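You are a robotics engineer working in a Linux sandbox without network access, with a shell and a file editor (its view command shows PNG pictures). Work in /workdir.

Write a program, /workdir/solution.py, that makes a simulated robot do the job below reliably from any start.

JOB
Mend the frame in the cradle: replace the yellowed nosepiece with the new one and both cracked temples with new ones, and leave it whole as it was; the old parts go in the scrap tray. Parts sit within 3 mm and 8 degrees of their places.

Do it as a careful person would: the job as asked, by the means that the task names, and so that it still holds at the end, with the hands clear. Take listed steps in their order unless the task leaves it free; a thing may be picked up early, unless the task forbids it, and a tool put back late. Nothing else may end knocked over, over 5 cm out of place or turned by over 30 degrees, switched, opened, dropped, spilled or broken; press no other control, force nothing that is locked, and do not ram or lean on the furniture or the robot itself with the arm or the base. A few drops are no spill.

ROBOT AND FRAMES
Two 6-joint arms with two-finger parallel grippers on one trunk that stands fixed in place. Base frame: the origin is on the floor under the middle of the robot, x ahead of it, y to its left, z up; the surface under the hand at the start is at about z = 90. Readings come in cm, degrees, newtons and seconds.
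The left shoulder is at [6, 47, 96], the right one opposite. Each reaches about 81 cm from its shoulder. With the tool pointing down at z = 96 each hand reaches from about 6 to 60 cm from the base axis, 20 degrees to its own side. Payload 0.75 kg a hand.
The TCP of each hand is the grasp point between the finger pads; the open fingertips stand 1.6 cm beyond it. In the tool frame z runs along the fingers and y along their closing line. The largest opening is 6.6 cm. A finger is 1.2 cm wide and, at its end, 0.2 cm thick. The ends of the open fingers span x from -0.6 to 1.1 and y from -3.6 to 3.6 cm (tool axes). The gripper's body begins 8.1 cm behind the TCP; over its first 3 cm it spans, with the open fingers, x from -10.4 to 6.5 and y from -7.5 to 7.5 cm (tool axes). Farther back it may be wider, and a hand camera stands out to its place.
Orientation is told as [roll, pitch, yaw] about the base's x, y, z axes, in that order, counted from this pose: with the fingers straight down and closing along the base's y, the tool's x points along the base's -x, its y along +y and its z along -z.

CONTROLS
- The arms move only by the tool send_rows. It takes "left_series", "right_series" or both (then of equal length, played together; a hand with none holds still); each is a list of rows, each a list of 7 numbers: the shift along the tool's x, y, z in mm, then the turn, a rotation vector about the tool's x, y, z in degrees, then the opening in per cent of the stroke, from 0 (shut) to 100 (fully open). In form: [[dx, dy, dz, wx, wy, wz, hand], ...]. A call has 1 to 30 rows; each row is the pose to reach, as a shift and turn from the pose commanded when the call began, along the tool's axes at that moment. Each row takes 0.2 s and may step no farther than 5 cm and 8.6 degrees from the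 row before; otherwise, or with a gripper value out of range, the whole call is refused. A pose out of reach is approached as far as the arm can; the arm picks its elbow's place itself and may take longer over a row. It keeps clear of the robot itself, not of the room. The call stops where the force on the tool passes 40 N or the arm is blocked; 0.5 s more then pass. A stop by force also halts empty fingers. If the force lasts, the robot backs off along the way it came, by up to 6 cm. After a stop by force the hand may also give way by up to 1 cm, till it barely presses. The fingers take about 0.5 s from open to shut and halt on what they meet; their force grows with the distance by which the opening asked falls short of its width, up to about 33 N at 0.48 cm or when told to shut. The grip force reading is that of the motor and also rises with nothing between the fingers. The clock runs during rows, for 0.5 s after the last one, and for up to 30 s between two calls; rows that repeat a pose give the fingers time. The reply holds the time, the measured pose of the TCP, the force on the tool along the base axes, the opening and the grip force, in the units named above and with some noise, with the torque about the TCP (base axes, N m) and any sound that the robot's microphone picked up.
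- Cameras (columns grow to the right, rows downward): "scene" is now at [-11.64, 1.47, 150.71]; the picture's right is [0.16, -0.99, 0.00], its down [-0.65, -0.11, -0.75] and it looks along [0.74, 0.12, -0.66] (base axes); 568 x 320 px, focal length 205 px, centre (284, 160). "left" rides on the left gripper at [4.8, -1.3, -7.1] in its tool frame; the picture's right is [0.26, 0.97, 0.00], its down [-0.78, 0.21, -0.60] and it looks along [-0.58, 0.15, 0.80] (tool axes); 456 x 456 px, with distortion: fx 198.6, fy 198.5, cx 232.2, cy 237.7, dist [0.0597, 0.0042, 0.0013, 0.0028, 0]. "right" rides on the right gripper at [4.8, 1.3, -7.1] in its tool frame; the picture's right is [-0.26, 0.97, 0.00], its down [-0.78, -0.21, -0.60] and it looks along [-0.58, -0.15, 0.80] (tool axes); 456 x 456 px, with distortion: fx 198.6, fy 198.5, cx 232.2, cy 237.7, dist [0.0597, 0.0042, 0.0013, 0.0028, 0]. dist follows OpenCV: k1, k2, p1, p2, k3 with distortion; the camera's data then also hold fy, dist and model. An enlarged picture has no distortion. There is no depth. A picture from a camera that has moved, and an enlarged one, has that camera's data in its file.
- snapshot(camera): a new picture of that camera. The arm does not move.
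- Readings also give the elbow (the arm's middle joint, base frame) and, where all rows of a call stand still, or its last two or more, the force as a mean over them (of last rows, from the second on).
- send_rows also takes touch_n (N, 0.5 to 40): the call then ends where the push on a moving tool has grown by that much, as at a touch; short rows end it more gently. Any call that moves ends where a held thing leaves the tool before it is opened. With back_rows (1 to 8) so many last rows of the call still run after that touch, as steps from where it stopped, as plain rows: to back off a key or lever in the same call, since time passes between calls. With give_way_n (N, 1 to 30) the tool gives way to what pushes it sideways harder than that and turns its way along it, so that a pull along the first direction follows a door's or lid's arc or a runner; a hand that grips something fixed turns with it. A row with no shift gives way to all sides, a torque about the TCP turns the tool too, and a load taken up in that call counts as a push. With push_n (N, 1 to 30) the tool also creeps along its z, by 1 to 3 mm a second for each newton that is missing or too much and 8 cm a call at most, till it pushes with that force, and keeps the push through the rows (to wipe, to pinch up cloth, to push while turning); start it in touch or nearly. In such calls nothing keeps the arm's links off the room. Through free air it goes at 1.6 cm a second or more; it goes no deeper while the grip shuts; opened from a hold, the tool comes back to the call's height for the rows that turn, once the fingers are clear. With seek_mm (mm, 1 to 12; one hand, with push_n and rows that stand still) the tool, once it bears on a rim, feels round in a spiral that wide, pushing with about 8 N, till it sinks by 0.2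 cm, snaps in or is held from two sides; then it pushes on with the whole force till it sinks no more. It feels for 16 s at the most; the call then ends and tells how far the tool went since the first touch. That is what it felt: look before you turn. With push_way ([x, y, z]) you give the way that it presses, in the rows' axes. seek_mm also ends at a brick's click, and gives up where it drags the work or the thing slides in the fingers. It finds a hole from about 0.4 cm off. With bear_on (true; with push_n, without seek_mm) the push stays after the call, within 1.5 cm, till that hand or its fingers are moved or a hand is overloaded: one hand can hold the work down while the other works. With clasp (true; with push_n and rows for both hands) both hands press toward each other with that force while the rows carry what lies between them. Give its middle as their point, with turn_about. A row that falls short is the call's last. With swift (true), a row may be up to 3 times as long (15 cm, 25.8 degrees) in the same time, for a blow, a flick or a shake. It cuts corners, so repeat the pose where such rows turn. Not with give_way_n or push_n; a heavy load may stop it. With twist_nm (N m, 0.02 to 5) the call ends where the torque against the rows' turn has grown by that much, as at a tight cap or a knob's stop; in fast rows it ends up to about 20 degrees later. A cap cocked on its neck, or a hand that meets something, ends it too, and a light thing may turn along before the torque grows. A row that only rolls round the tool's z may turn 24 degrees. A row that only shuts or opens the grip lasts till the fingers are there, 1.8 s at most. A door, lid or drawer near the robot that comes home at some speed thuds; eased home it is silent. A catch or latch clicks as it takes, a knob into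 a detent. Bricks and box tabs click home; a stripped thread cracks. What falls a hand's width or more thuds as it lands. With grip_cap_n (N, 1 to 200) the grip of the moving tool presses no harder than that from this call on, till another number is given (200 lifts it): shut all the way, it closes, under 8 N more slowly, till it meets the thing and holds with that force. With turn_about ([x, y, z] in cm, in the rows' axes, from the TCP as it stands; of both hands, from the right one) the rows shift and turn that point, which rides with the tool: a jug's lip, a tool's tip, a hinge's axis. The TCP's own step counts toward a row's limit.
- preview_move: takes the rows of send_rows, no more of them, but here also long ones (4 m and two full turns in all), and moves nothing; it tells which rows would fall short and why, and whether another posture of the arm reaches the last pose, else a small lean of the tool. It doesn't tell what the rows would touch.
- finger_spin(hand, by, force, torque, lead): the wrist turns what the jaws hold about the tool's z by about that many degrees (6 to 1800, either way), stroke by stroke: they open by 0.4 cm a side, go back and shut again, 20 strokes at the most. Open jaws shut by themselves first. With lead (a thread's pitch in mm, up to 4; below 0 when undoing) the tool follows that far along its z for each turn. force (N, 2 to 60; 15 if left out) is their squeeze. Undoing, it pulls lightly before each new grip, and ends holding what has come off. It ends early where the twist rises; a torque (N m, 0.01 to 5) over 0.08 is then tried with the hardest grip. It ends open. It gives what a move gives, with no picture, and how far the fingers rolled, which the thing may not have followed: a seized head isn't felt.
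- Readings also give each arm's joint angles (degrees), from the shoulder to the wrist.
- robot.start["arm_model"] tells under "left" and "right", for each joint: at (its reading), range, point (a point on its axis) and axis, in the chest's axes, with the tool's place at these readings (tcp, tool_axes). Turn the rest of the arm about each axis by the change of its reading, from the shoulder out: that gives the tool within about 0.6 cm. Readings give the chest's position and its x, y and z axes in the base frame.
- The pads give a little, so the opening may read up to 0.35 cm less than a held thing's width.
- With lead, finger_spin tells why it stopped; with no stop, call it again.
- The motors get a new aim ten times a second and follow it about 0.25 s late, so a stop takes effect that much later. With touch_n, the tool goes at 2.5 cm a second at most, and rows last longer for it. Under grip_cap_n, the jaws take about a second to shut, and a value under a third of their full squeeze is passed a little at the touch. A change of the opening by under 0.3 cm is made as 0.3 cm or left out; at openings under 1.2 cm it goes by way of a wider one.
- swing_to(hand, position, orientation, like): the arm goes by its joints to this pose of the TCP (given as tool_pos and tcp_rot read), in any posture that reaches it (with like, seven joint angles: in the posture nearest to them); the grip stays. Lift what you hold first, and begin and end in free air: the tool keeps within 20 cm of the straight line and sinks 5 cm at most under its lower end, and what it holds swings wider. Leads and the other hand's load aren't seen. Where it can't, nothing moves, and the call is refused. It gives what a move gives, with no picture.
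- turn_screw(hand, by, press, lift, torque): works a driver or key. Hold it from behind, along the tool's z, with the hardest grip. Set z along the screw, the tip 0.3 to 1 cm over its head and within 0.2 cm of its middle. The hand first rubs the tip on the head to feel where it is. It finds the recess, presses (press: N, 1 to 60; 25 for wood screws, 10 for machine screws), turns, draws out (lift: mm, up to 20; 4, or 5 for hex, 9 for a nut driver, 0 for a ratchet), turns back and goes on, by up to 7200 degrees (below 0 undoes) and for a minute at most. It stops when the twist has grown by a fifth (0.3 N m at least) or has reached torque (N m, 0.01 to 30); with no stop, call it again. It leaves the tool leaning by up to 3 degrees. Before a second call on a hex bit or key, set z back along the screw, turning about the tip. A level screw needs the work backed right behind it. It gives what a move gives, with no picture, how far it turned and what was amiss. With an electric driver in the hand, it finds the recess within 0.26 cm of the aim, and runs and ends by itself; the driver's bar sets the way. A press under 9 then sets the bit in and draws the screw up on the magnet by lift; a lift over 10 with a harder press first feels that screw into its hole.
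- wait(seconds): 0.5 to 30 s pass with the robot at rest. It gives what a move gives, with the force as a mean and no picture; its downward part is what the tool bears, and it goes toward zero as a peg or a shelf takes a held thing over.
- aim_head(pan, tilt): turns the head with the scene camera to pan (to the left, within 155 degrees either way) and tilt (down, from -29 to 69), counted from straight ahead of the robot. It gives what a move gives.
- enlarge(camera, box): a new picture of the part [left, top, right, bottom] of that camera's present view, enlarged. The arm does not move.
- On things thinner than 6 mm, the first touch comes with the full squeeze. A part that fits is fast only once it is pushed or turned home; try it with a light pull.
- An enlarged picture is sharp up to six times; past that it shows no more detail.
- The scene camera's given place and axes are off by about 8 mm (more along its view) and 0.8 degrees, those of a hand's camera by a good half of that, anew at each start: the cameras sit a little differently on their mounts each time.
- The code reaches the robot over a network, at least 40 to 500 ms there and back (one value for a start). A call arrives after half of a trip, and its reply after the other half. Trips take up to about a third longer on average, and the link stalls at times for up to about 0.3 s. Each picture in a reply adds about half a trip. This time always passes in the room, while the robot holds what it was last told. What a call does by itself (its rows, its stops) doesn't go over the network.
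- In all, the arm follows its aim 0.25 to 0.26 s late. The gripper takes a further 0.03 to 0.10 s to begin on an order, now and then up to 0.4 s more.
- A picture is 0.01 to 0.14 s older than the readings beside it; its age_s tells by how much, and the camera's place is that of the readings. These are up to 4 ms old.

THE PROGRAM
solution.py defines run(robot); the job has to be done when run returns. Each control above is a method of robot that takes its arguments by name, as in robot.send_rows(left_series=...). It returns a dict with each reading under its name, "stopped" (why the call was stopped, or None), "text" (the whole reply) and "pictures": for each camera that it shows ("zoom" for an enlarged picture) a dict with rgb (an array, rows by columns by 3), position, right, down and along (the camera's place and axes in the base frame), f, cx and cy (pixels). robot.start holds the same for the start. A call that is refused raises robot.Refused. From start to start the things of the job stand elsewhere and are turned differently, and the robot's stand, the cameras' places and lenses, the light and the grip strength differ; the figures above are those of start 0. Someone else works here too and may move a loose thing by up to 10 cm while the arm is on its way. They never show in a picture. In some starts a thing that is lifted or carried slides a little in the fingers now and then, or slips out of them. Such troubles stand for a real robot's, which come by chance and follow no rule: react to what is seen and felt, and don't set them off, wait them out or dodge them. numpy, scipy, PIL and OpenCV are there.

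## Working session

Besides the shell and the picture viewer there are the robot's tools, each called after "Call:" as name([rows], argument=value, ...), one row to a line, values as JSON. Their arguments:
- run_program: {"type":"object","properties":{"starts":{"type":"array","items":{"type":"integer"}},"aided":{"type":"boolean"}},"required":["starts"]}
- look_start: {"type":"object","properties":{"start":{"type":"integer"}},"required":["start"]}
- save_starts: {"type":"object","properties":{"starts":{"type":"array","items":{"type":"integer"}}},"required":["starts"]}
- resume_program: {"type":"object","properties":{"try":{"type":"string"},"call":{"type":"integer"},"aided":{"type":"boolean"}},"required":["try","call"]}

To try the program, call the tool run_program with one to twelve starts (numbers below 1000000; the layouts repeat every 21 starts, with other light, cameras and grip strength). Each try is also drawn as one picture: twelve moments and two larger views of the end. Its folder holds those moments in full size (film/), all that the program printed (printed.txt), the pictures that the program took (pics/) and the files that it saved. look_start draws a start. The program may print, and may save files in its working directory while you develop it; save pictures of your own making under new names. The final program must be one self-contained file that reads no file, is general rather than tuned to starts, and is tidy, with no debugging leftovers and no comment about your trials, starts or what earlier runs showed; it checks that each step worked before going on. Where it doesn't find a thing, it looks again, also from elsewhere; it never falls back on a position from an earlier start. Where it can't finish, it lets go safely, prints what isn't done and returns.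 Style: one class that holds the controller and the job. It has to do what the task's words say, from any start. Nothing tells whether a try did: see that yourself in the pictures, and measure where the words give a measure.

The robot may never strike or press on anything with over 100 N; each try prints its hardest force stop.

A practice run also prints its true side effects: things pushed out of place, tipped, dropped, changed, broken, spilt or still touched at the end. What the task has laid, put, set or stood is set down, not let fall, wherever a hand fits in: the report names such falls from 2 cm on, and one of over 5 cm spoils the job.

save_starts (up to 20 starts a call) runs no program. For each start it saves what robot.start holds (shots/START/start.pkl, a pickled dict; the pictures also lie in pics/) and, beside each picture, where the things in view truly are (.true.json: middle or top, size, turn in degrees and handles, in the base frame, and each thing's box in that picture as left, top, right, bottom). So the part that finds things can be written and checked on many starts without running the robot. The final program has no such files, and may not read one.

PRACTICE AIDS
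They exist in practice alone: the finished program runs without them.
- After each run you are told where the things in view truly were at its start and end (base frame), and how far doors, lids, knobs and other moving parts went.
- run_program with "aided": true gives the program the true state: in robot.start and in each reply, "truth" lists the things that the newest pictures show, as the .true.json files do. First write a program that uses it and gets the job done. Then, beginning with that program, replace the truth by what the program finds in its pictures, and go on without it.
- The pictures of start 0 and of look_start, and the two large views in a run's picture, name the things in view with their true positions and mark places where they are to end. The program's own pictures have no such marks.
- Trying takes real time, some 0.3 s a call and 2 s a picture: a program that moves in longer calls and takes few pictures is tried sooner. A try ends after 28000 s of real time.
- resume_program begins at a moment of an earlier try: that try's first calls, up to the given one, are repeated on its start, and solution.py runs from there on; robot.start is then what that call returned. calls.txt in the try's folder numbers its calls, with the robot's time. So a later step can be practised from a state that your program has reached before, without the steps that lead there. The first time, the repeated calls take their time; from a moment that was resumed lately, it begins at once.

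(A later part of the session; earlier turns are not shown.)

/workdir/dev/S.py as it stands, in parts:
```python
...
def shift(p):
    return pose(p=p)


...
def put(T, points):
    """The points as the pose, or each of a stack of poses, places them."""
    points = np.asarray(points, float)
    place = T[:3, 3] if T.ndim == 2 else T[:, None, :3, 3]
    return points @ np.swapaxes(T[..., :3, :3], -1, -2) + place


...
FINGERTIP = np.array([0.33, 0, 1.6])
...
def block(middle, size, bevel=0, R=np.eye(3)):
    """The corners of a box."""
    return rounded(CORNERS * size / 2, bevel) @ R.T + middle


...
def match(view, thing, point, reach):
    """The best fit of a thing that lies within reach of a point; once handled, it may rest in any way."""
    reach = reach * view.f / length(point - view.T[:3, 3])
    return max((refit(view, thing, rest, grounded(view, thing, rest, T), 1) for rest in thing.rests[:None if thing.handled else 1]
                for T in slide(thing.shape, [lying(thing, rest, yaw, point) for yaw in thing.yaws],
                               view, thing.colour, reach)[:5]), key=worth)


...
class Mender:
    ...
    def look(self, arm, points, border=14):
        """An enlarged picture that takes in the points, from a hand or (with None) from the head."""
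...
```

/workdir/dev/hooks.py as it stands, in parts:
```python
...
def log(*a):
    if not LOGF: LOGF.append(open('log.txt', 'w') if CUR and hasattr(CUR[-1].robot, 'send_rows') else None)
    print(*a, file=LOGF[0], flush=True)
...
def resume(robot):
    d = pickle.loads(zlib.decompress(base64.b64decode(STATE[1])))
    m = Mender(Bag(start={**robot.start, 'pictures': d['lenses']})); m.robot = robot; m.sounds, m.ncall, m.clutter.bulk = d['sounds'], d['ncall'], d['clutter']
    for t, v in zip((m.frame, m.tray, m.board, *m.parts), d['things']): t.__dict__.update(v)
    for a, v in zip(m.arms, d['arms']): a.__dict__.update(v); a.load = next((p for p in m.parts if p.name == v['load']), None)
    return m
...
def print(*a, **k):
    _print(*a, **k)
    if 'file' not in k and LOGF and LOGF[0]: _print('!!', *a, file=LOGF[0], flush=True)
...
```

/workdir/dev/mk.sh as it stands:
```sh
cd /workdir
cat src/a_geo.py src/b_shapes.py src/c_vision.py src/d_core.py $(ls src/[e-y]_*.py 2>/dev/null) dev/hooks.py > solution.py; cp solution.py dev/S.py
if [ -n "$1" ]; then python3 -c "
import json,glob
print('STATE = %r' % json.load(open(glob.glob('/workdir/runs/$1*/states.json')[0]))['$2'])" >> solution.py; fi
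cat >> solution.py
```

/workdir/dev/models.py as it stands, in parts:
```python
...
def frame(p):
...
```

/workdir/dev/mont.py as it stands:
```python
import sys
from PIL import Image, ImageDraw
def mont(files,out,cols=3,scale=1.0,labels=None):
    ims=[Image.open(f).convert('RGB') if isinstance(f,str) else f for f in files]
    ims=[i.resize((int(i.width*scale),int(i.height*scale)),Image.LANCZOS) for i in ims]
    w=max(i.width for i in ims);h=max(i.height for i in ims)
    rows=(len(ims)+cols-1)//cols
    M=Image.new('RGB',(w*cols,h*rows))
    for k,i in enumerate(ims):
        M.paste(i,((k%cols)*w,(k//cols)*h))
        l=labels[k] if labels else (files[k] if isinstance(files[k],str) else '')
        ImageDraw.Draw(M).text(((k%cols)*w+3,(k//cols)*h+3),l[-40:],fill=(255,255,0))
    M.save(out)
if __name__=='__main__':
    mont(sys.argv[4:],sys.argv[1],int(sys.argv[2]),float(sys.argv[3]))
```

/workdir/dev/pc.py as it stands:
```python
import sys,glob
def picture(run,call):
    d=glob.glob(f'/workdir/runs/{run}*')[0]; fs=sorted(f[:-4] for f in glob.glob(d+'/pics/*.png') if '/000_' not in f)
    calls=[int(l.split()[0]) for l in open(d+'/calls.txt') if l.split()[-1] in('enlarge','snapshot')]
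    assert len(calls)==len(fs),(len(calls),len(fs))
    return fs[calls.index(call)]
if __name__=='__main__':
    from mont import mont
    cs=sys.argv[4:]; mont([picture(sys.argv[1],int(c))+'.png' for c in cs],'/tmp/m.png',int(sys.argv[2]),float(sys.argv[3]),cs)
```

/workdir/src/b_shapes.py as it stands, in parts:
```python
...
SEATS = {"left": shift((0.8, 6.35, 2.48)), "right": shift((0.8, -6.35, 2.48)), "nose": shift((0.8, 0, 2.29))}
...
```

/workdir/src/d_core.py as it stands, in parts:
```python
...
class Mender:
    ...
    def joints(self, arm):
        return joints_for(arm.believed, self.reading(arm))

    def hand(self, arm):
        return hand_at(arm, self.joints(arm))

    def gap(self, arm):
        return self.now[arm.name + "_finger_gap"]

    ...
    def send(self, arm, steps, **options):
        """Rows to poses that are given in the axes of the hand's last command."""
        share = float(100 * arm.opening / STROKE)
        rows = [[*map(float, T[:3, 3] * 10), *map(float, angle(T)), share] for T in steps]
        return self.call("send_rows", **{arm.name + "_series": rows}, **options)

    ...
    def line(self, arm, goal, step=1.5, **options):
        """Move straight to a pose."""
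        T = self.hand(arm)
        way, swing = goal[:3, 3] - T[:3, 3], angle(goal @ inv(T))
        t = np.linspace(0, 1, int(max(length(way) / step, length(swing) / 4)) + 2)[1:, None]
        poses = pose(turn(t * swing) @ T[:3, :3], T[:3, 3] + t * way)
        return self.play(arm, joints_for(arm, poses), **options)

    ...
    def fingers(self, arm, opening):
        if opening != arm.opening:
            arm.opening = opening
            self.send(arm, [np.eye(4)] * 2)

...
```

View /tmp/m.png

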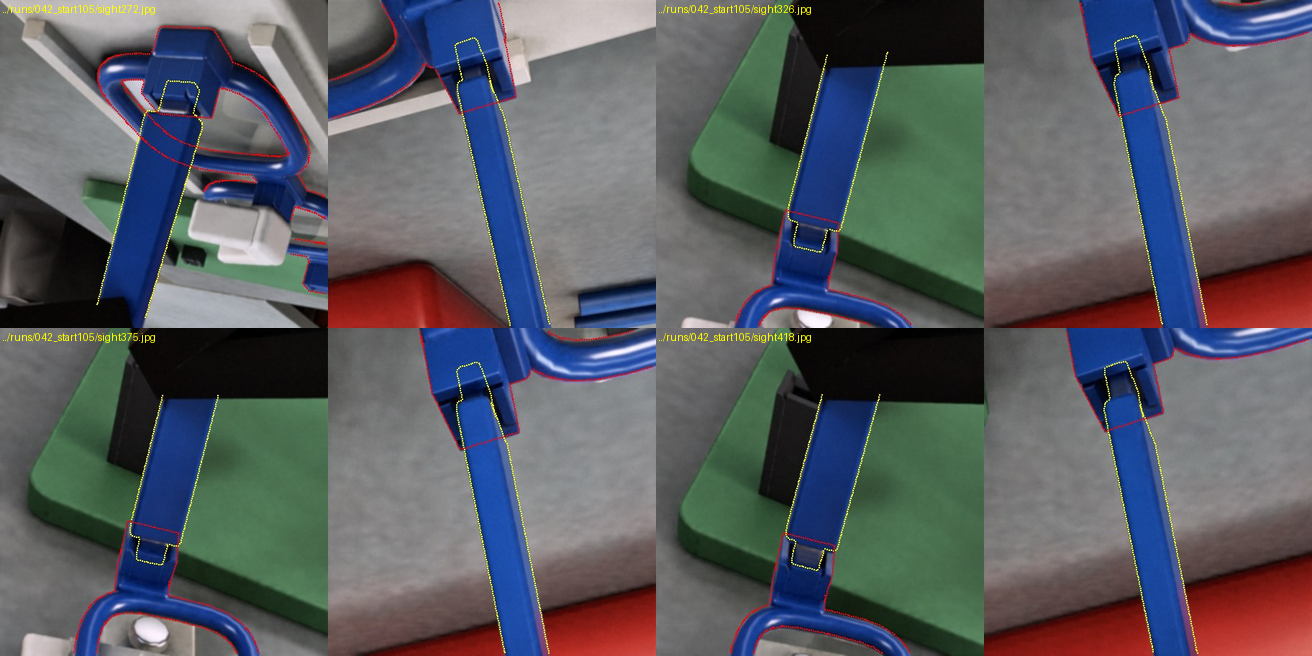

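```bash
cd /workdir; cat > dev/push.py <<'E'
import sys,glob,re
for r in sys.argv[1:]:
  for d in sorted(glob.glob(f'/workdir/runs/{int(r):03d}*')):
    L=open(d+'/log.txt').read().split('\n'); name=None
    for i,l in enumerate(L):
        if l.startswith('FETCH'): name=l
        if re.match(r'  enter \d+ True',l) and 'temple' in name:
            seq=[];snap=False
            for x in L[i+1:i+14]:
                if 'snap' in x and 'heard' in x: snap=True; continue
                if not x.startswith('    bear'): break
                v=re.findall(r'-?\d+\.?\d*',x); seq.append([float(t) for t in v[1:]])
            seq=seq[:-1]; w=name.split()
            if seq and seq[-1][0]<=-9:
                print(d[-8:],w[2][0],w[4][0],name.split('|')[1].split(')')[0],'h%.1f'%(float(w[8])-91.6),'SNAP' if snap else 'none',' '.join('%d:%+.2f,%+.2f'%(-s[0],s[2],s[3]) for s in seq[::2][-4:]+seq[-1:]))
E
python3 dev/push.py 40 41 42
```

```text
_start64 l r  11 54 0 h3.7 SNAP 3:+0.03,-0.66 9:+0.01,-0.67 12:-0.02,-0.75
_start64 r r  12 30 0 h7.1 SNAP 3:+0.01,-0.59 9:-0.02,-0.61 15:-0.13,-0.61 18:-0.13,-0.69
_start67 l l  -81 54 -0 h5.5 none 3:+0.12,-0.54 9:+0.25,-0.58 12:+0.37,-0.92
_start67 l l  -81 54 -0 h5.5 none 9:+0.32,-0.70 15:+0.36,-0.69 21:+0.36,-0.69 27:+0.37,-0.69 30:+0.38,-0.69
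_start67 l l  -81 54 -0 h5.5 SNAP 3:+0.09,+0.14 9:+0.08,+0.01 9:+0.08,+0.01
_start67 r l  9 46 1 h3.6 SNAP 3:-0.17,+0.11 9:-0.11,+0.11 12:-0.05,+0.01
_start76 l r  23 55 -0 h4.4 SNAP 3:-0.06,+0.23 9:-0.05,+0.19 15:+0.05,+0.10 15:+0.05,+0.10
_start77 l l  15 46 -0 h2.8 SNAP 3:-0.10,+0.06 9:-0.03,-0.07 9:-0.03,-0.07
_start81 l l  -96 62 1 h5.7 none 3:+0.16,-0.60 9:+0.34,-0.88 9:+0.34,-0.88
_start81 l l  -96 62 1 h5.7 none 3:+0.18,-0.55 9:+0.33,-0.91 9:+0.33,-0.91
_start81 r l  -7 46 -0 h3.9 SNAP 3:-0.07,+0.18 9:-0.07,-0.01 9:-0.07,-0.01
start103 l l  -97 62 1 h4.3 SNAP 3:-0.10,+0.10 9:-0.02,-0.01 9:-0.02,-0.01
_start84 r r  -13 46 0 h3.8 SNAP 3:+0.15,+0.16 9:+0.12,+0.14 12:+0.12,+0.06
_start86 r l  7 54 0 h4.0 SNAP 3:-0.10,+0.11 9:-0.07,-0.01 9:-0.07,-0.01
_start87 l r  -4 54 -0 h3.8 SNAP 3:-0.04,+0.16 9:-0.03,+0.14 12:-0.01,+0.04
_start87 r r  -4 30 -0 h7.2 SNAP 3:+0.04,+0.12 9:-0.01,+0.10 15:+0.01,-0.01 15:+0.01,-0.01
_start89 l r  -3 54 0 h3.7 SNAP 3:-0.01,+0.08 9:-0.06,-0.02 9:-0.06,-0.02
_start89 r r  -3 30 0 h7.2 SNAP 3:+0.11,+0.11 9:+0.03,+0.01 9:+0.03,+0.01
_start92 l l  -80 54 -0 h5.5 SNAP 3:-0.03,+0.28 9:+0.01,+0.09 12:+0.03,-0.01
_start92 r r  100 62 0 h3.7 SNAP 3:+0.01,-0.00 9:+0.02,-0.03 15:-0.02,-0.14 15:-0.02,-0.14
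_start99 l r  8 55 0 h4.2 SNAP 3:+0.15,+0.13 9:+0.16,+0.12 12:+0.13,+0.00
_start99 r r  7 30 0 h7.2 SNAP 3:+0.22,+0.12 9:+0.08,+0.10 12:+0.06,-0.01
start105 r r  -13 46 1 h4.0 none 9:-0.20,-0.16 15:-0.27,-0.35 21:-0.35,-0.40 27:-0.44,-0.44 30:-0.51,-0.47
start105 r r  -13 46 1 h4.0 none 9:-0.27,-0.40 15:-0.34,-0.45 21:-0.47,-0.53 27:-0.64,-0.65 30:-0.70,-0.69
start105 r r  -13 46 1 h4.0 none 3:+0.06,-0.12 9:-0.05,-0.38 15:-0.29,-0.67 21:-0.44,-0.76 24:-0.60,-0.88
start105 r r  -13 46 1 h4.0 none 3:-0.52,-0.30 9:-0.67,-0.99 9:-0.67,-0.99
start106 l r  12 54 0 h3.6 SNAP 3:+0.17,+0.11 9:+0.07,+0.01 9:+0.07,+0.01
start107 r l  8 54 0 h3.8 SNAP 3:-0.04,+0.11 9:-0.02,+0.00 9:-0.02,+0.00
start111 l l  7 30 0 h7.1 SNAP 3:-0.04,+0.11 9:+0.01,+0.01 9:+0.01,+0.01
start113 l l  -78 61 -0 h5.5 SNAP 3:-0.07,+0.12 9:-0.10,+0.08 12:-0.02,-0.01
start113 r r  12 46 -0 h3.7 SNAP 3:+0.10,+0.07 9:+0.10,+0.06 15:+0.08,-0.03 15:+0.08,-0.03
start116 r r  -7 30 -0 h7.1 SNAP 3:+0.17,+0.09 9:+0.08,-0.00 9:+0.08,-0.00
start117 l r  13 46 -0 h3.9 SNAP 3:+0.01,+0.16 9:+0.02,+0.13 12:-0.01,+0.02
start117 r r  13 30 0 h7.2 SNAP 3:+0.10,+0.13 9:+0.06,+0.03 9:+0.06,+0.03
start121 l r  22 54 -0 h4.0 SNAP 3:+0.06,+0.04 9:+0.02,+0.01 15:+0.04,-0.11 15:+0.04,-0.11
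```

```bash
cd /workdir; awk '/MARK discard157/,/MARK press/' runs/042_start105/log.txt | cut -c1-150 | tail -42; cd dev; python3 pc.py 042_start105 3 0.95 201 203 212 229 249 283
```

```text
  trim 168 [0.06] -> [ 0.01 -0.06 -0.09]
  gripped 169 1.85 [ 0.04 -0.05 -0.1 ]
MARK pick170 call 170 t 323.6 cpu 29
  travel 172 right (42.0 -5.7 101.2 | 130 13 129)
  locate 174 right True (0.79, 368) [ 0.26 -0.07 -0.25]
  travel 175 right (41.6 -1.2 95.5 | 130 13 129)
  travel 176 left (34.7 -2.7 97.6 | 10 60 -0)
  locate 177 left True (0.7, 299) [-0.06  0.06 -0.12]
  locate 179 right True (0.86, 387) [-0.07  0.02  0.02]
  sight 180 True 0.61 217 w0.00 before [0.38 0.26 2.7 ] now [0.33 0.28 2.63] [ 5.4  0.6 -0.2]
  locate 182 left True (0.7, 294) [ 0.   -0.01  0.01]
  locate 184 right True (0.92, 305) [-0.01 -0.02 -0.02]
  sight 185 True 0.77 305 w0.00 before [-0.34 -0.62  1.31] now [-0.38 -0.48  1.28] [ 0.7  0.3 -0.8]
  locate 187 left True (0.7, 288) [-0.01 -0.   -0.01]
  locate 189 right True (0.94, 277) [-0.01 -0.01  0.02]
  sight 190 True 0.74 298 w0.00 before [-0.44 -0.34  0.33] now [-0.41 -0.32  0.44] [-0.   0.1 -0.3]
  trim 199 [0.58 0.07 0.06 0.07 0.12 0.12 0.12 0.12] -> [-0.02  0.14  0.74]
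  locate 201 left True (0.66, 261) [ 0.05 -0.11 -0.01]
  locate 203 right True (0.9, 274) [ 0.06 -0.1  -0.09]
  sight 204 True 0.68 257 w0.00 before [ 0.09  0.17 -0.4 ] now [ 0.06  0.05 -0.15] [ 3.1 -8.2 -1.6]
  enter 204 True
    bear 205 right -3 [-0.37 -2.05  0.58] [2.5, -1.7, 7.1]
    bear 206 right -6 [-0.35 -2.07  0.54] [4.7, 0.5, 11.2]
    bear 207 right -3 [-0.05 -0.14  0.14] [-4.1, -4.8, 0.3]
  let go 208 new nosepiece socket (41.87 -3.55 92.97 | yaw -1 lean 2) low 92.47
   >> 209 right hand out of reach, approached as far as the arm can: row 2 (row 2: the arm is stretched; short by 2.5 cm and 1.0 degrees)
MARK insert209 call 209 t 371.5 cpu 34
PRESS right (42.3 -1.3 93.6 | 90 10 90) reserve 13
  travel 210 left (26.0 38.0 116.4 | -45 10 0)
  travel 211 right (42.3 -1.9 96.5 | 90 10 90)
  locate 212 right True (0.8, 285) [-0.08  1.94 -0.05]
  travel 214 right (42.3 -1.3 95.9 | 90 10 90)
   >> 219 stopped in row 2 (right hand): the force on the tool changed by as much as was asked; the commanded pose now lies on the row's line, as far 
  touch 220 [-0.07  0.19  0.11]
    bear 221 right -3 [-0.03 -0.05 -0.01] [2.5, 1.5, 5.9]
    bear 222 right -6 [-0.03 -0.06 -0.05] [-4.2, -7.8, 6.6]
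    bear 223 right -9 [-0.04  0.05 -0.12] [6.1, 6.8, 15.8]
    bear 224 right -12 [-0.07  0.03 -0.13] [-1.7, -2.8, 15.0]
   >> 225 heard: snap
    bear 225 right -15 [-0.02 -0.02 -0.16] [1.0, 0.5, 19.0]
    bear 226 right -3 [ 0.02 -0.03  0.02] [6.3, 7.3, 8.8]
MARK press227 call 227 t 397.6 cpu 35
```

View /tmp/m.png

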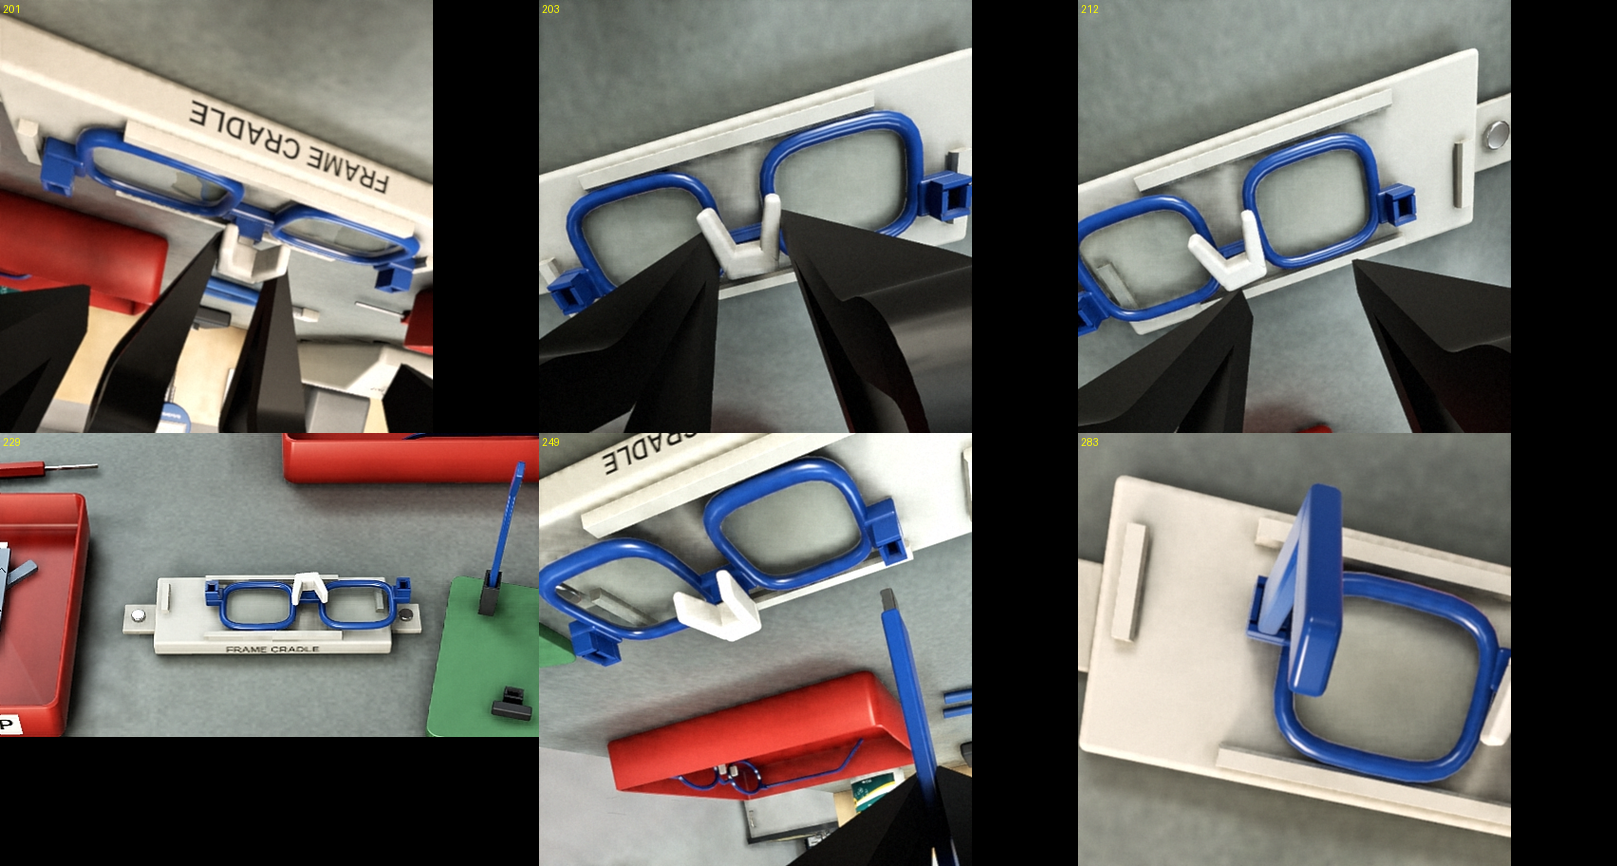

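```bash
cd /workdir; awk '/MARK pull1[23]/,/new nosepiece False/' runs/042_start116/log.txt | grep -v "locate.*True" | cut -c1-150 | tail -62; grep -B8 -m1 "no way to take" runs/042_start106/log.txt | cut -c1-150; grep "nosepiece True" runs/042_start106/log.txt;  grep note runs/042_start109/log.txt | head -3; cd dev; python3 pc.py 042_start109 2 1 4 5 6 7 8 2>&1 | tail -1; head -12 ../runs/042_start109/calls.txt
```

```text
  travel 151 left (38.8 19.2 98.0 | 176 9 -85)
  note 152 scrap tray True 0.93 146 (38.94 18.57 90.00 | yaw 1 lean 0)
   >> 154 stopped in row 10 (left hand): the force on the tool changed by as much as was asked; the commanded pose now lies on the row's line, as far 
  let go 155 yellowed nosepiece tray (39.57 18.92 91.55 | yaw 1 lean 40) low 90.93
MARK discard156 call 156 t 284.2 cpu 26
  travel 157 left (26.0 38.0 116.4 | -45 10 0)
  note 160 yellowed nosepiece False 0.12 7 (20.02 26.27 90.88 | yaw 75 lean 90)
  shows 161 yellowed nosepiece True area 3.25
!! there is no way to take the new nosepiece
  note 17 new nosepiece True 0.96 44 (49.80 -9.34 90.51 | yaw 142 lean 20)
  shows 161 yellowed nosepiece True area 3.25
  note 8 frame False 0.16 48 (54.67 0.20 90.00 | yaw 8 lean 0)
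  note 12 frame False 0.17 49 (54.58 -0.11 90.00 | yaw 7 lean 0)
  note 17 frame False 0.28 90 (38.36 25.45 90.00 | yaw 0 lean 0)
ValueError: 4 is not in list
1 0.3 s enlarge
2 1.1 s enlarge
3 4.3 s send_rows
4 6.0 s aim_head
5 6.5 s snapshot
6 7.2 s enlarge
7 7.9 s enlarge
8 8.8 s enlarge
9 10.9 s aim_head
10 11.3 s snapshot
11 12.0 s enlarge
12 12.7 s enlarge
```

```bash
cd /workdir; awk '/MARK pick187/,/note 244/' runs/042_start116/log.txt | grep -v "locate.*True" | cut -c1-150; cd dev; python3 - <<'E'
from pc import *; from mont import mont
from PIL import Image
fs=[picture('042_start109',c)+'.png' for c in (5,6,7,8,16,17)]
mont(fs,'/tmp/m.png',2,1.15)
E
python3 mont.py /tmp/m2.png 2 0.72 ../runs/042_start116/sight{199,204,209,214}.jpg 2>&1 | tail -1; ls ../runs/042_start116/*.jpg | head -5
```

```text
MARK pick187 call 187 t 349.2 cpu 34
  travel 189 right (40.0 -1.1 96.0 | -3 8 178)
  travel 191 right (40.4 -1.1 95.5 | -3 8 178)
  travel 192 left (40.9 11.0 99.1 | -95 60 0)
  sight 196 True 0.64 124 w0.00 before [-0.11  0.22  2.52] now [-0.06  0.01  2.68] [-1.4 -2.9 -0.3]
  sight 201 True 0.73 198 w0.00 before [ 0.18 -0.01  1.81] now [ 0.07 -0.14  1.63] [ 1.  -1.7 -0.6]
  sight 206 True 0.76 241 w0.00 before [-0.19 -0.02  0.34] now [-0.13  0.01  0.51] [-0.3  0.1  0.1]
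  trim 209 [0.21 0.2  0.05] -> [-0.01  0.05  1.38]
  sight 214 True 0.72 238 w0.00 before [ 0.04  0.09 -0.35] now [ 0.04 -0.   -0.32] [-0.2 -0.1 -0.3]
  enter 214 True
    bear 215 right -3 [ 0.08 -0.02  0.1 ] [8.2, 11.3, 11.0]
    bear 216 right -6 [ 0.08 -0.02  0.09] [-3.3, -4.0, 7.7]
    bear 217 right -3 [0.01 0.   0.  ] [-2.4, -1.7, 5.7]
  let go 218 new nosepiece socket (40.89 -1.01 92.38 | yaw -1 lean 0) low 91.89
MARK insert219 call 219 t 380.3 cpu 38
PRESS right (40.8 -1.0 93.6 | 90 10 -90) reserve 15
  travel 220 left (26.0 38.0 116.4 | -45 10 0)
  travel 221 right (40.8 -1.5 96.5 | 90 10 -90)
  travel 224 right (40.8 -1.0 95.9 | 90 10 -90)
   >> 227 stopped in row 3 (right hand): the force on the tool changed by as much as was asked; the commanded pose now lies on the row's line, as far 
  touch 228 [ 0.01  0.22 -0.55]
    bear 229 right -3 [-0.05 -0.07 -0.1 ] [0.2, 0.7, 1.5]
    bear 230 right -6 [-0.06 -0.32 -0.62] [-1.4, -0.9, 1.9]
    bear 231 right -9 [-0.03 -0.28 -0.67] [-7.9, -9.3, 3.5]
    bear 232 right -12 [-0.02 -0.27 -0.68] [-7.1, -6.8, 6.9]
    bear 233 right -15 [-0.02 -0.25 -0.68] [-6.3, -8.0, 12.4]
    bear 234 right -18 [-0.01 -0.25 -0.68] [-4.4, -5.0, 15.7]
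    bear 235 right -21 [-0.01 -0.25 -0.68] [-3.8, -5.7, 20.0]
    bear 236 right -24 [-0.01 -0.25 -0.69] [-7.7, -8.9, 21.5]
    bear 237 right -27 [ 0.   -0.23 -0.69] [5.0, 5.5, 31.9]
    bear 238 right -30 [ 0.01 -0.24 -0.7 ] [-8.8, -9.8, 27.9]
    bear 239 right -3 [-0.06 -0.06  0.05] [-10.4, -11.3, 0.0]
  travel 242 right (40.8 -1.3 98.5 | 90 10 -90)
  note 244 new nosepiece False 0.24 66 (40.81 -0.98 92.31 | yaw -1 lean 0)
FileNotFoundError: [Errno 2] No such file or directory: '../runs/042_start116/sight199.jpg'
../runs/042_start116/sight196.jpg
../runs/042_start116/sight201.jpg
../runs/042_start116/sight206.jpg
../runs/042_start116/sight214.jpg
../runs/042_start116/sight332.jpg
```

View /tmp/m.png

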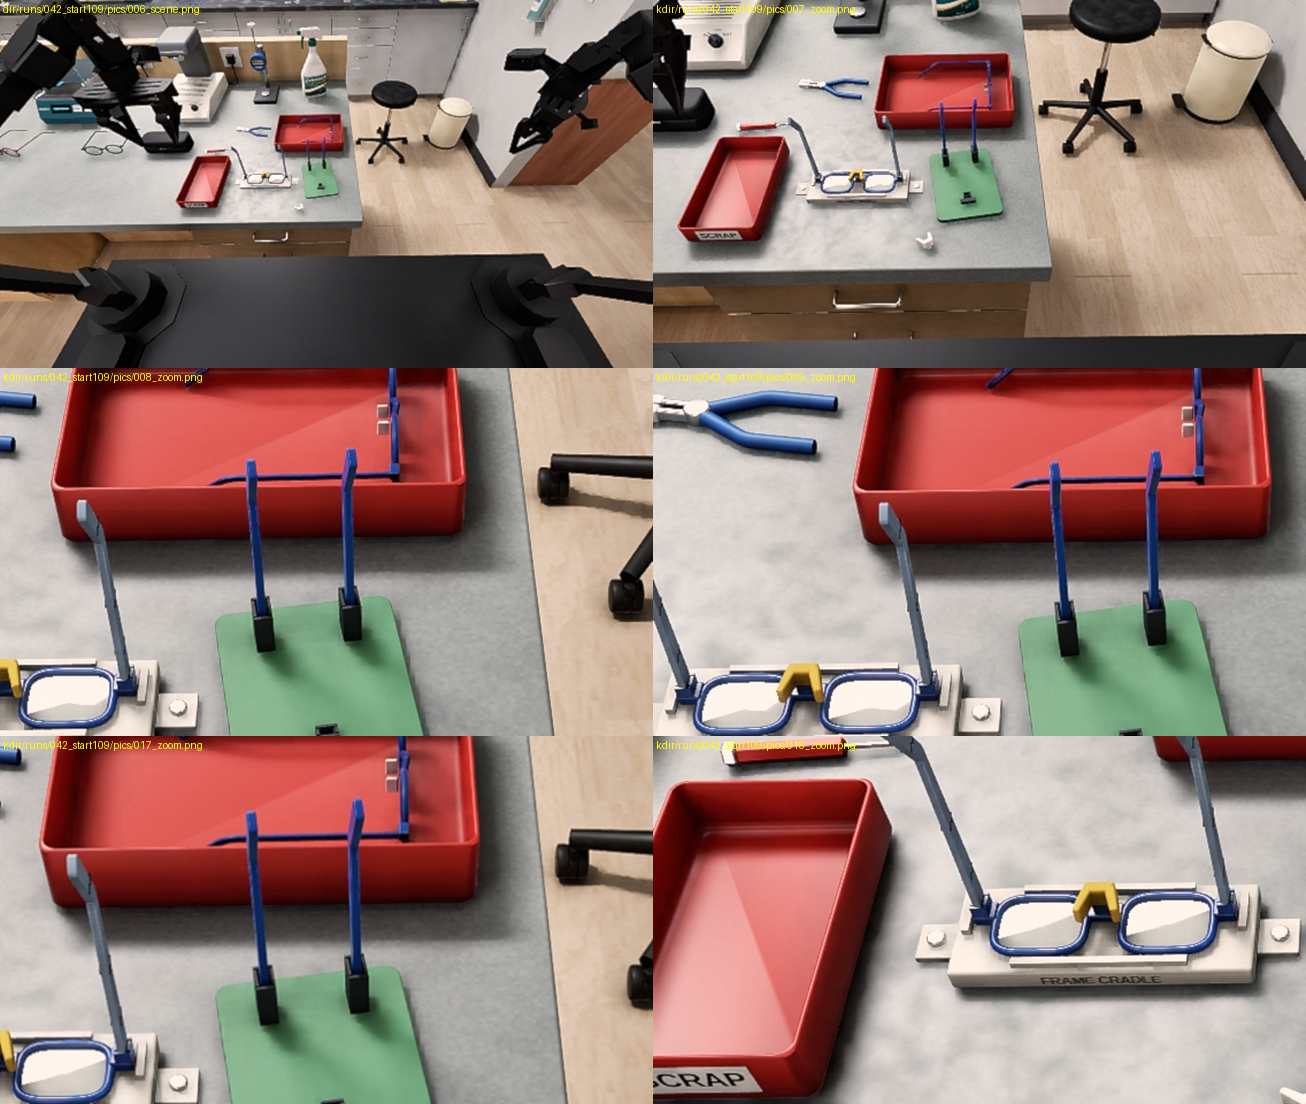

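```bash
cd /workdir/dev; grep "locate 2[12]" ../runs/042_start116/log.txt;  python3 - <<'E'
from pc import *; from mont import mont
fs=[picture('042_start116',c)+'.png' for c in (210,211,212,213,223,243)]
mont(fs,'/tmp/m.png',3,0.95)
E
```

```text
  locate 21 right True (0.78, 209) [-0.67  1.55  1.49]
  locate 211 left True (0.73, 514) [ 0.06 -0.07  0.  ]
  locate 213 right True (0.91, 275) [-0.02 -0.08  0.01]
  locate 222 right True (0.89, 278) [-0.05  0.04 -0.03]Traceback (most recent call last):
  File "<stdin>", line 2, in <module>
  File "/workdir/dev/pc.py", line 6, in picture
    return fs[calls.index(call)]
              ~~~~~~~~~~~^^^^^^
ValueError: 210 is not in list
```

View /tmp/m.png

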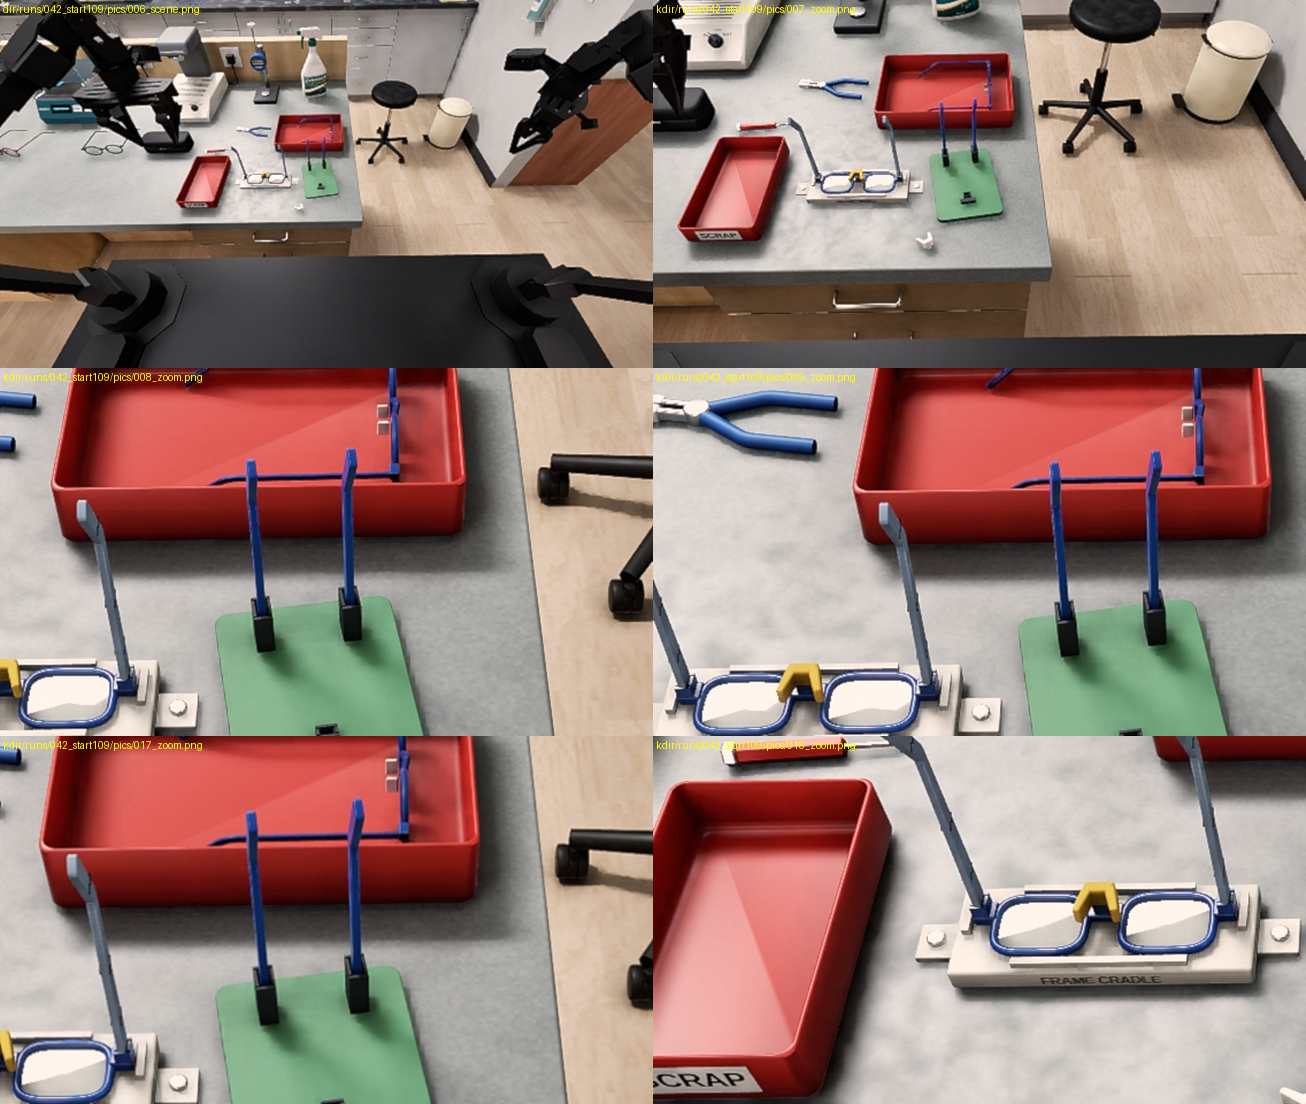

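```bash
cd /workdir/dev; python3 pc.py 042_start116 2 0.95 212 213 222 243
```

```text
(no output)
```

View /tmp/m.png

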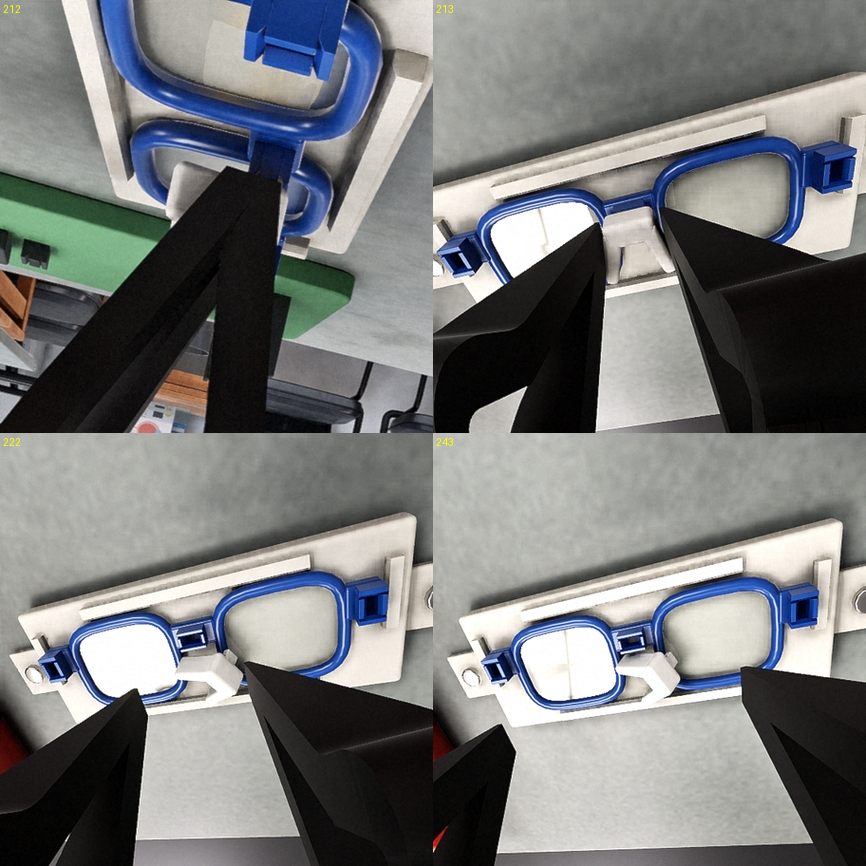

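```bash
cd /workdir; bash dev/mk.sh 042_start116 insert219 <<'E'
def test(robot):
    m=resume(robot); a=m.right; a.opening=0; a.lead=np.array([0,0,0,0,0,0.]); P=put(m.frame.at@SEATS['nose'],block(0*Z,np.array([4,4,3])))
    T0=m.hand(a); ims=[]
    def shot():
        print(put(m.hand(a),FINGERTIP)-put(T0,FINGERTIP), m.gap(a), m.joints(a))
        ims.append(np.concatenate([np.clip(m.look(x,P).image,0,255).astype('u1') for x in m.arms],0))
    shot(); m.fingers(a,3.2); shot()
    for k in 1,2,3.5:
        m.line(a,T0@shift(-k*Z)); shot()
    Image.fromarray(np.concatenate(ims,1)).resize((1500,600)).save('seq.png')
E
```

```text
(no output)
```

Call:
resume_program(try="042_start116", call=217)

```text
start 116: the program ran to its end; ended at 385 s after 14 calls; force stops 0; side effects: none; picture: runs/043_start116/film.png
truly, at the start (base frame, cm): glasses front middle [40.0, -1.0, 91.8], turned -90.0 degrees; new temple middle [40.3, -17.2, 97.9], turned -97.0 degrees; new temple middle [39.7, -22.0, 97.9], turned -97.0 degrees; yellowed nosepiece middle [40.2, -1.0, 92.6], turned -90.0 degrees; cracked temple middle [39.9, 5.4, 98.9], turned -90.0 degrees; cracked temple middle [39.9, -7.3, 98.9], turned -90.0 degrees; scrap tray top [39.5, 17.5, 90.4], turned -90.0 degrees; scrap tray middle [39.5, 17.5, 91.7], turned -90.0 degrees; optical screwdriver middle [54.7, 17.4, 90.5], turned -84.0 degrees; spares board middle [36.5, -19.2, 91.7], turned -97.0 degrees; right bench top drawer middle [41.6, -2.0, 77.3], slid to -0.0 (shut 0.0, open 29.0); black glasses case lid middle [57.0, 36.0, 94.6], turned to -0.0 degrees (shut 0.0, open 105.0); blue round glasses left temple middle [55.4, -14.5, 92.9], turned to 0.0 degrees (shut 85.0, open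 0.0); nose pad pliers middle [64.7, 8.1, 90.5], turned 80.0 degrees; glasses case middle [57.0, 36.0, 91.4], turned -90.0 degrees
truly, at the end (base frame, cm): glasses front middle [40.0, -0.9, 91.8], turned -90.0 degrees; new nosepiece middle [38.3, -2.4, 92.5], turned 55.0 degrees; yellowed nosepiece middle [39.0, 17.6, 91.3], turned -108.0 degrees; cracked temple middle [39.9, 17.5, 90.6], turned 76.0 degrees; cracked temple middle [40.0, 19.7, 90.9], turned -138.0 degrees; scrap tray top [39.5, 17.5, 90.4], turned -90.0 degrees; scrap tray middle [39.5, 17.5, 91.7], turned -90.0 degrees; optical screwdriver middle [54.7, 17.4, 90.5], turned -84.0 degrees; spares board middle [36.5, -19.2, 91.7], turned -97.0 degrees; right bench top drawer middle [41.6, -2.0, 77.3], slid to -0.0 (shut 0.0, open 29.0); nose pad pliers middle [64.7, 8.1, 90.5], turned 80.0 degrees; job tray middle [62.0, -14.0, 92.1], turned 0.0 degrees; nose pad pliers arm middle [66.7, 7.4, 90.5], turned to -0.0 degrees (shut 0.0, open 25.0); black glasses case lid middle [57.0, 36.0, 94.6], turned to -0.0 degrees (shut 0.0, open 105.0); glasses case middle [57.0, 36.0, 91.4], turned -90.0 degrees; glasses middle [62.0, -22.0, 92.5], turned 0.0 degrees
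truly, parts that move: right bench top drawer slides from 0 (shut) to 290 (open) mm: -0 at the start, -0 to -0 on the way, -0 at the end; black glasses case lid turns from 0 (shut) to 105 (open) degrees: -0 at the start, -0 to -0 on the way, -0 at the end; blue round glasses left temple turns from 85 (shut) to 0 (open) degrees: 0 at the start, 0 to 0 on the way, 0 at the end; right bench third drawer slides from 0 (shut) to 290 (open) mm: 0 at the start, 0 to 0 on the way, 0 at the end; blue round glasses right temple turns from 85 (shut) to 0 (open) degrees: 0 at the start, 0 to 0 on the way, 0 at the end; nose pad pliers arm turns from 0 (shut) to 25 (open) degrees: -0 at the start, -0 to -0 on the way, -0 at the end; black round glasses right temple turns from 85 (shut) to 0 (open) degrees: 0 at the start, 0 to 0 on the way, 0 at the end; frame warmer mode dial turns from 0 (shut) to 100 (open) degrees: 0 at the start, 0 to 0 on the way, 0 at the end
[0. 0. 0.] 1.96 [  52.36   50.5    32.3     2.51   96.19 -126.32]
[-0.01 -0.01 -0.05] 3.15 [  52.38   50.54   32.31    2.45   96.21 -126.31]
[-0.12 -0.12  0.03] 3.15 [  52.42   51.23   30.82    2.42   97.72 -126.23]
[-0.07 -0.    1.98] 3.15 [  52.42   54.23   21.22    2.43  104.05 -126.25]
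[-0.09 -0.08  3.47] 3.15 [  52.41   54.96   16.82    2.36  106.91 -126.86]
```

View /workdir/runs/043_start116/seq.png

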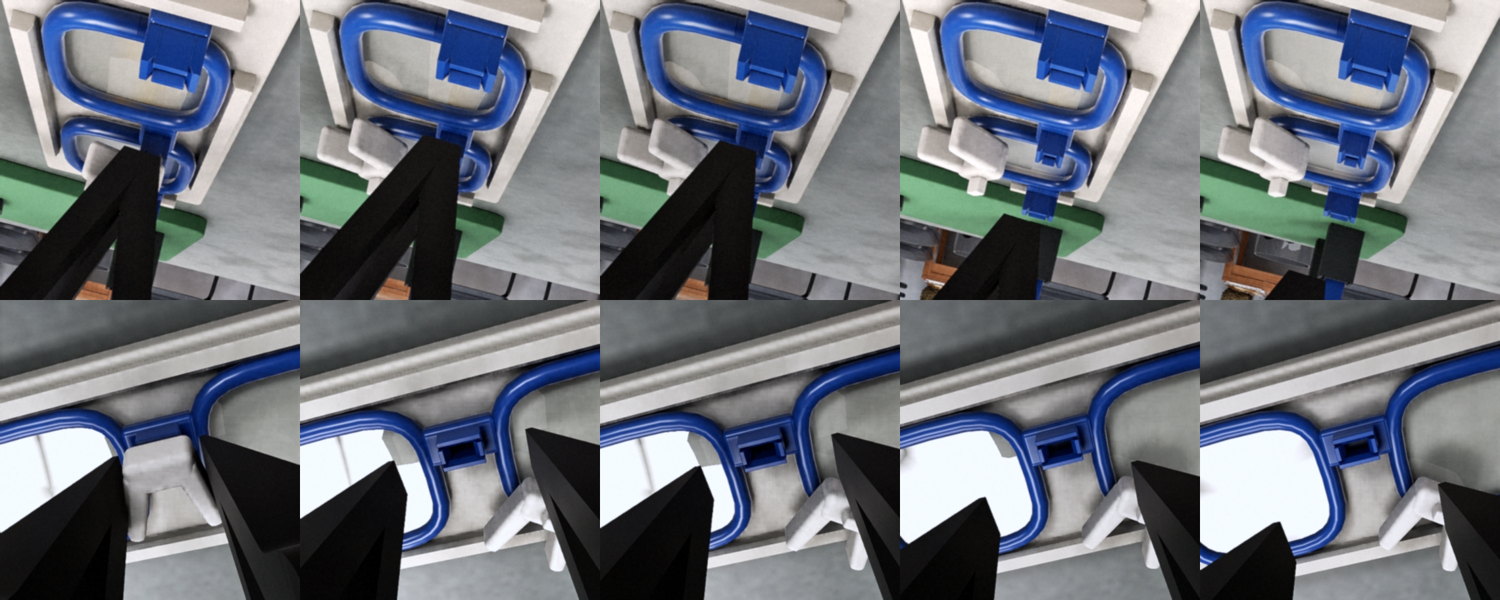

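```bash
cd /workdir; cat > dev/rel.txt <<'E'
def test(robot):
    m=resume(robot); a=m.right; a.opening=0; a.lead=np.array([0,0,0,0,0,0.]); P=put(m.frame.at@SEATS['nose'],block(0*Z,np.array([4,4,3])))
    T0=m.hand(a); ims=[]
    def shot():
        print(put(m.hand(a),FINGERTIP)-put(T0,FINGERTIP), m.gap(a), m.now['right_grasp_force'], m.now['right_ft_force'])
        ims.append(np.clip(m.look(a,P).image,0,255).astype('u1'))
    shot()
    for cap in (16,8,4,2,1):
        m.send(a,[np.eye(4)]*2,grip_cap_n=cap); shot()
    m.fingers(a,3.2); shot()
    m.line(a,T0@shift(-3*Z)); shot()
    Image.fromarray(np.concatenate([np.concatenate(ims[:4],1),np.concatenate(ims[4:],1)],0)).resize((1200,600)).save('seq.png')
E
bash dev/mk.sh 042_start116 insert219 < dev/rel.txt
```

```text
(no output)
```

Call:
resume_program(try="042_start116", call=217)

```text
start 116: the program ran to its end; ended at 388 s after 15 calls; force stops 0; side effects: none; picture: runs/044_start116/film.png
truly, at the start (base frame, cm): glasses front middle [40.0, -1.0, 91.8], turned -90.0 degrees; new temple middle [40.3, -17.2, 97.9], turned -97.0 degrees; new temple middle [39.7, -22.0, 97.9], turned -97.0 degrees; yellowed nosepiece middle [40.2, -1.0, 92.6], turned -90.0 degrees; cracked temple middle [39.9, 5.4, 98.9], turned -90.0 degrees; cracked temple middle [39.9, -7.3, 98.9], turned -90.0 degrees; scrap tray top [39.5, 17.5, 90.4], turned -90.0 degrees; scrap tray middle [39.5, 17.5, 91.7], turned -90.0 degrees; optical screwdriver middle [54.7, 17.4, 90.5], turned -84.0 degrees; spares board middle [36.5, -19.2, 91.7], turned -97.0 degrees; right bench top drawer middle [41.6, -2.0, 77.3], slid to -0.0 (shut 0.0, open 29.0); black glasses case lid middle [57.0, 36.0, 94.6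], turned to -0.0 degrees (shut 0.0, open 105.0); blue round glasses left temple middle [55.4, -14.5, 92.9], turned to 0.0 degrees (shut 85.0, open 0.0); nose pad pliers middle [64.7, 8.1, 90.5], turned 80.0 degrees; glasses case middle [57.0, 36.0, 91.4], turned -90.0 degrees
truly, at the end (base frame, cm): glasses front middle [40.0, -0.9, 91.8], turned -90.0 degrees; new nosepiece middle [40.2, -0.9, 92.7], turned -91.0 degrees; new temple middle [40.3, -17.2, 97.9], turned -97.0 degrees; new temple middle [39.7, -22.0, 97.9], turned -97.0 degrees; yellowed nosepiece middle [39.0, 17.6, 91.3], turned -108.0 degrees; cracked temple middle [39.9, 17.5, 90.6], turned 76.0 degrees; cracked temple middle [40.0, 19.7, 90.9], turned -138.0 degrees; scrap tray top [39.5, 17.5, 90.4], turned -90.0 degrees; scrap tray middle [39.5, 17.5, 91.7], turned -90.0 degrees; optical screwdriver middle [54.7, 17.4, 90.5], turned -84.0 degrees; right bench top drawer middle [41.6, -2.0, 77.3], slid to -0.0 (shut 0.0, open 29.0); spares board middle [36.5, -19.2, 91.7], turned -97.0 degrees; nose pad pliers middle [64.7, 8.1, 90.5], turned 80.0 degrees; job tray middle [62.0, -14.0, 92.1], turned 0.0 degrees; nose pad pliers arm middle [66.7, 7.4, 90.5], turned to -0.0 degrees (shut 0.0, open 25.0); black glasses case lid middle [57.0, 36.0, 94.6], turned to -0.0 degrees (shut 0.0, open 105.0)
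truly, parts that move: right bench top drawer slides from 0 (shut) to 290 (open) mm: -0 at the start, -0 to -0 on the way, -0 at the end; black glasses case lid turns from 0 (shut) to 105 (open) degrees: -0 at the start, -0 to -0 on the way, -0 at the end; blue round glasses left temple turns from 85 (shut) to 0 (open) degrees: 0 at the start, 0 to 0 on the way, 0 at the end; nose pad pliers arm turns from 0 (shut) to 25 (open) degrees: -0 at the start, -0 to -0 on the way, -0 at the end
[0. 0. 0.] 1.96 33.4 [-2.1, -3.0, 4.3]
[ 0.   -0.02  0.03] 1.99 17.8 [1.3, 1.6, 5.9]
[-0.01 -0.03  0.05] 1.99 7.1 [-10.4, -13.2, 0.0]
[ 0.02  0.   -0.  ] 2.03 4.0 [8.8, 10.8, 10.9]
[ 0.02  0.   -0.  ] 2.03 3.7 [8.5, 9.9, 10.1]
[0.02 0.   0.01] 2.03 3.0 [0.7, 0.1, 5.6]
[-0.   -0.03 -0.03] 3.22 0.0 [0.2, 1.2, 3.0]
[-0.16 -0.11  2.05] 3.22 0.0 [-6.3, -9.0, -1.0]
```

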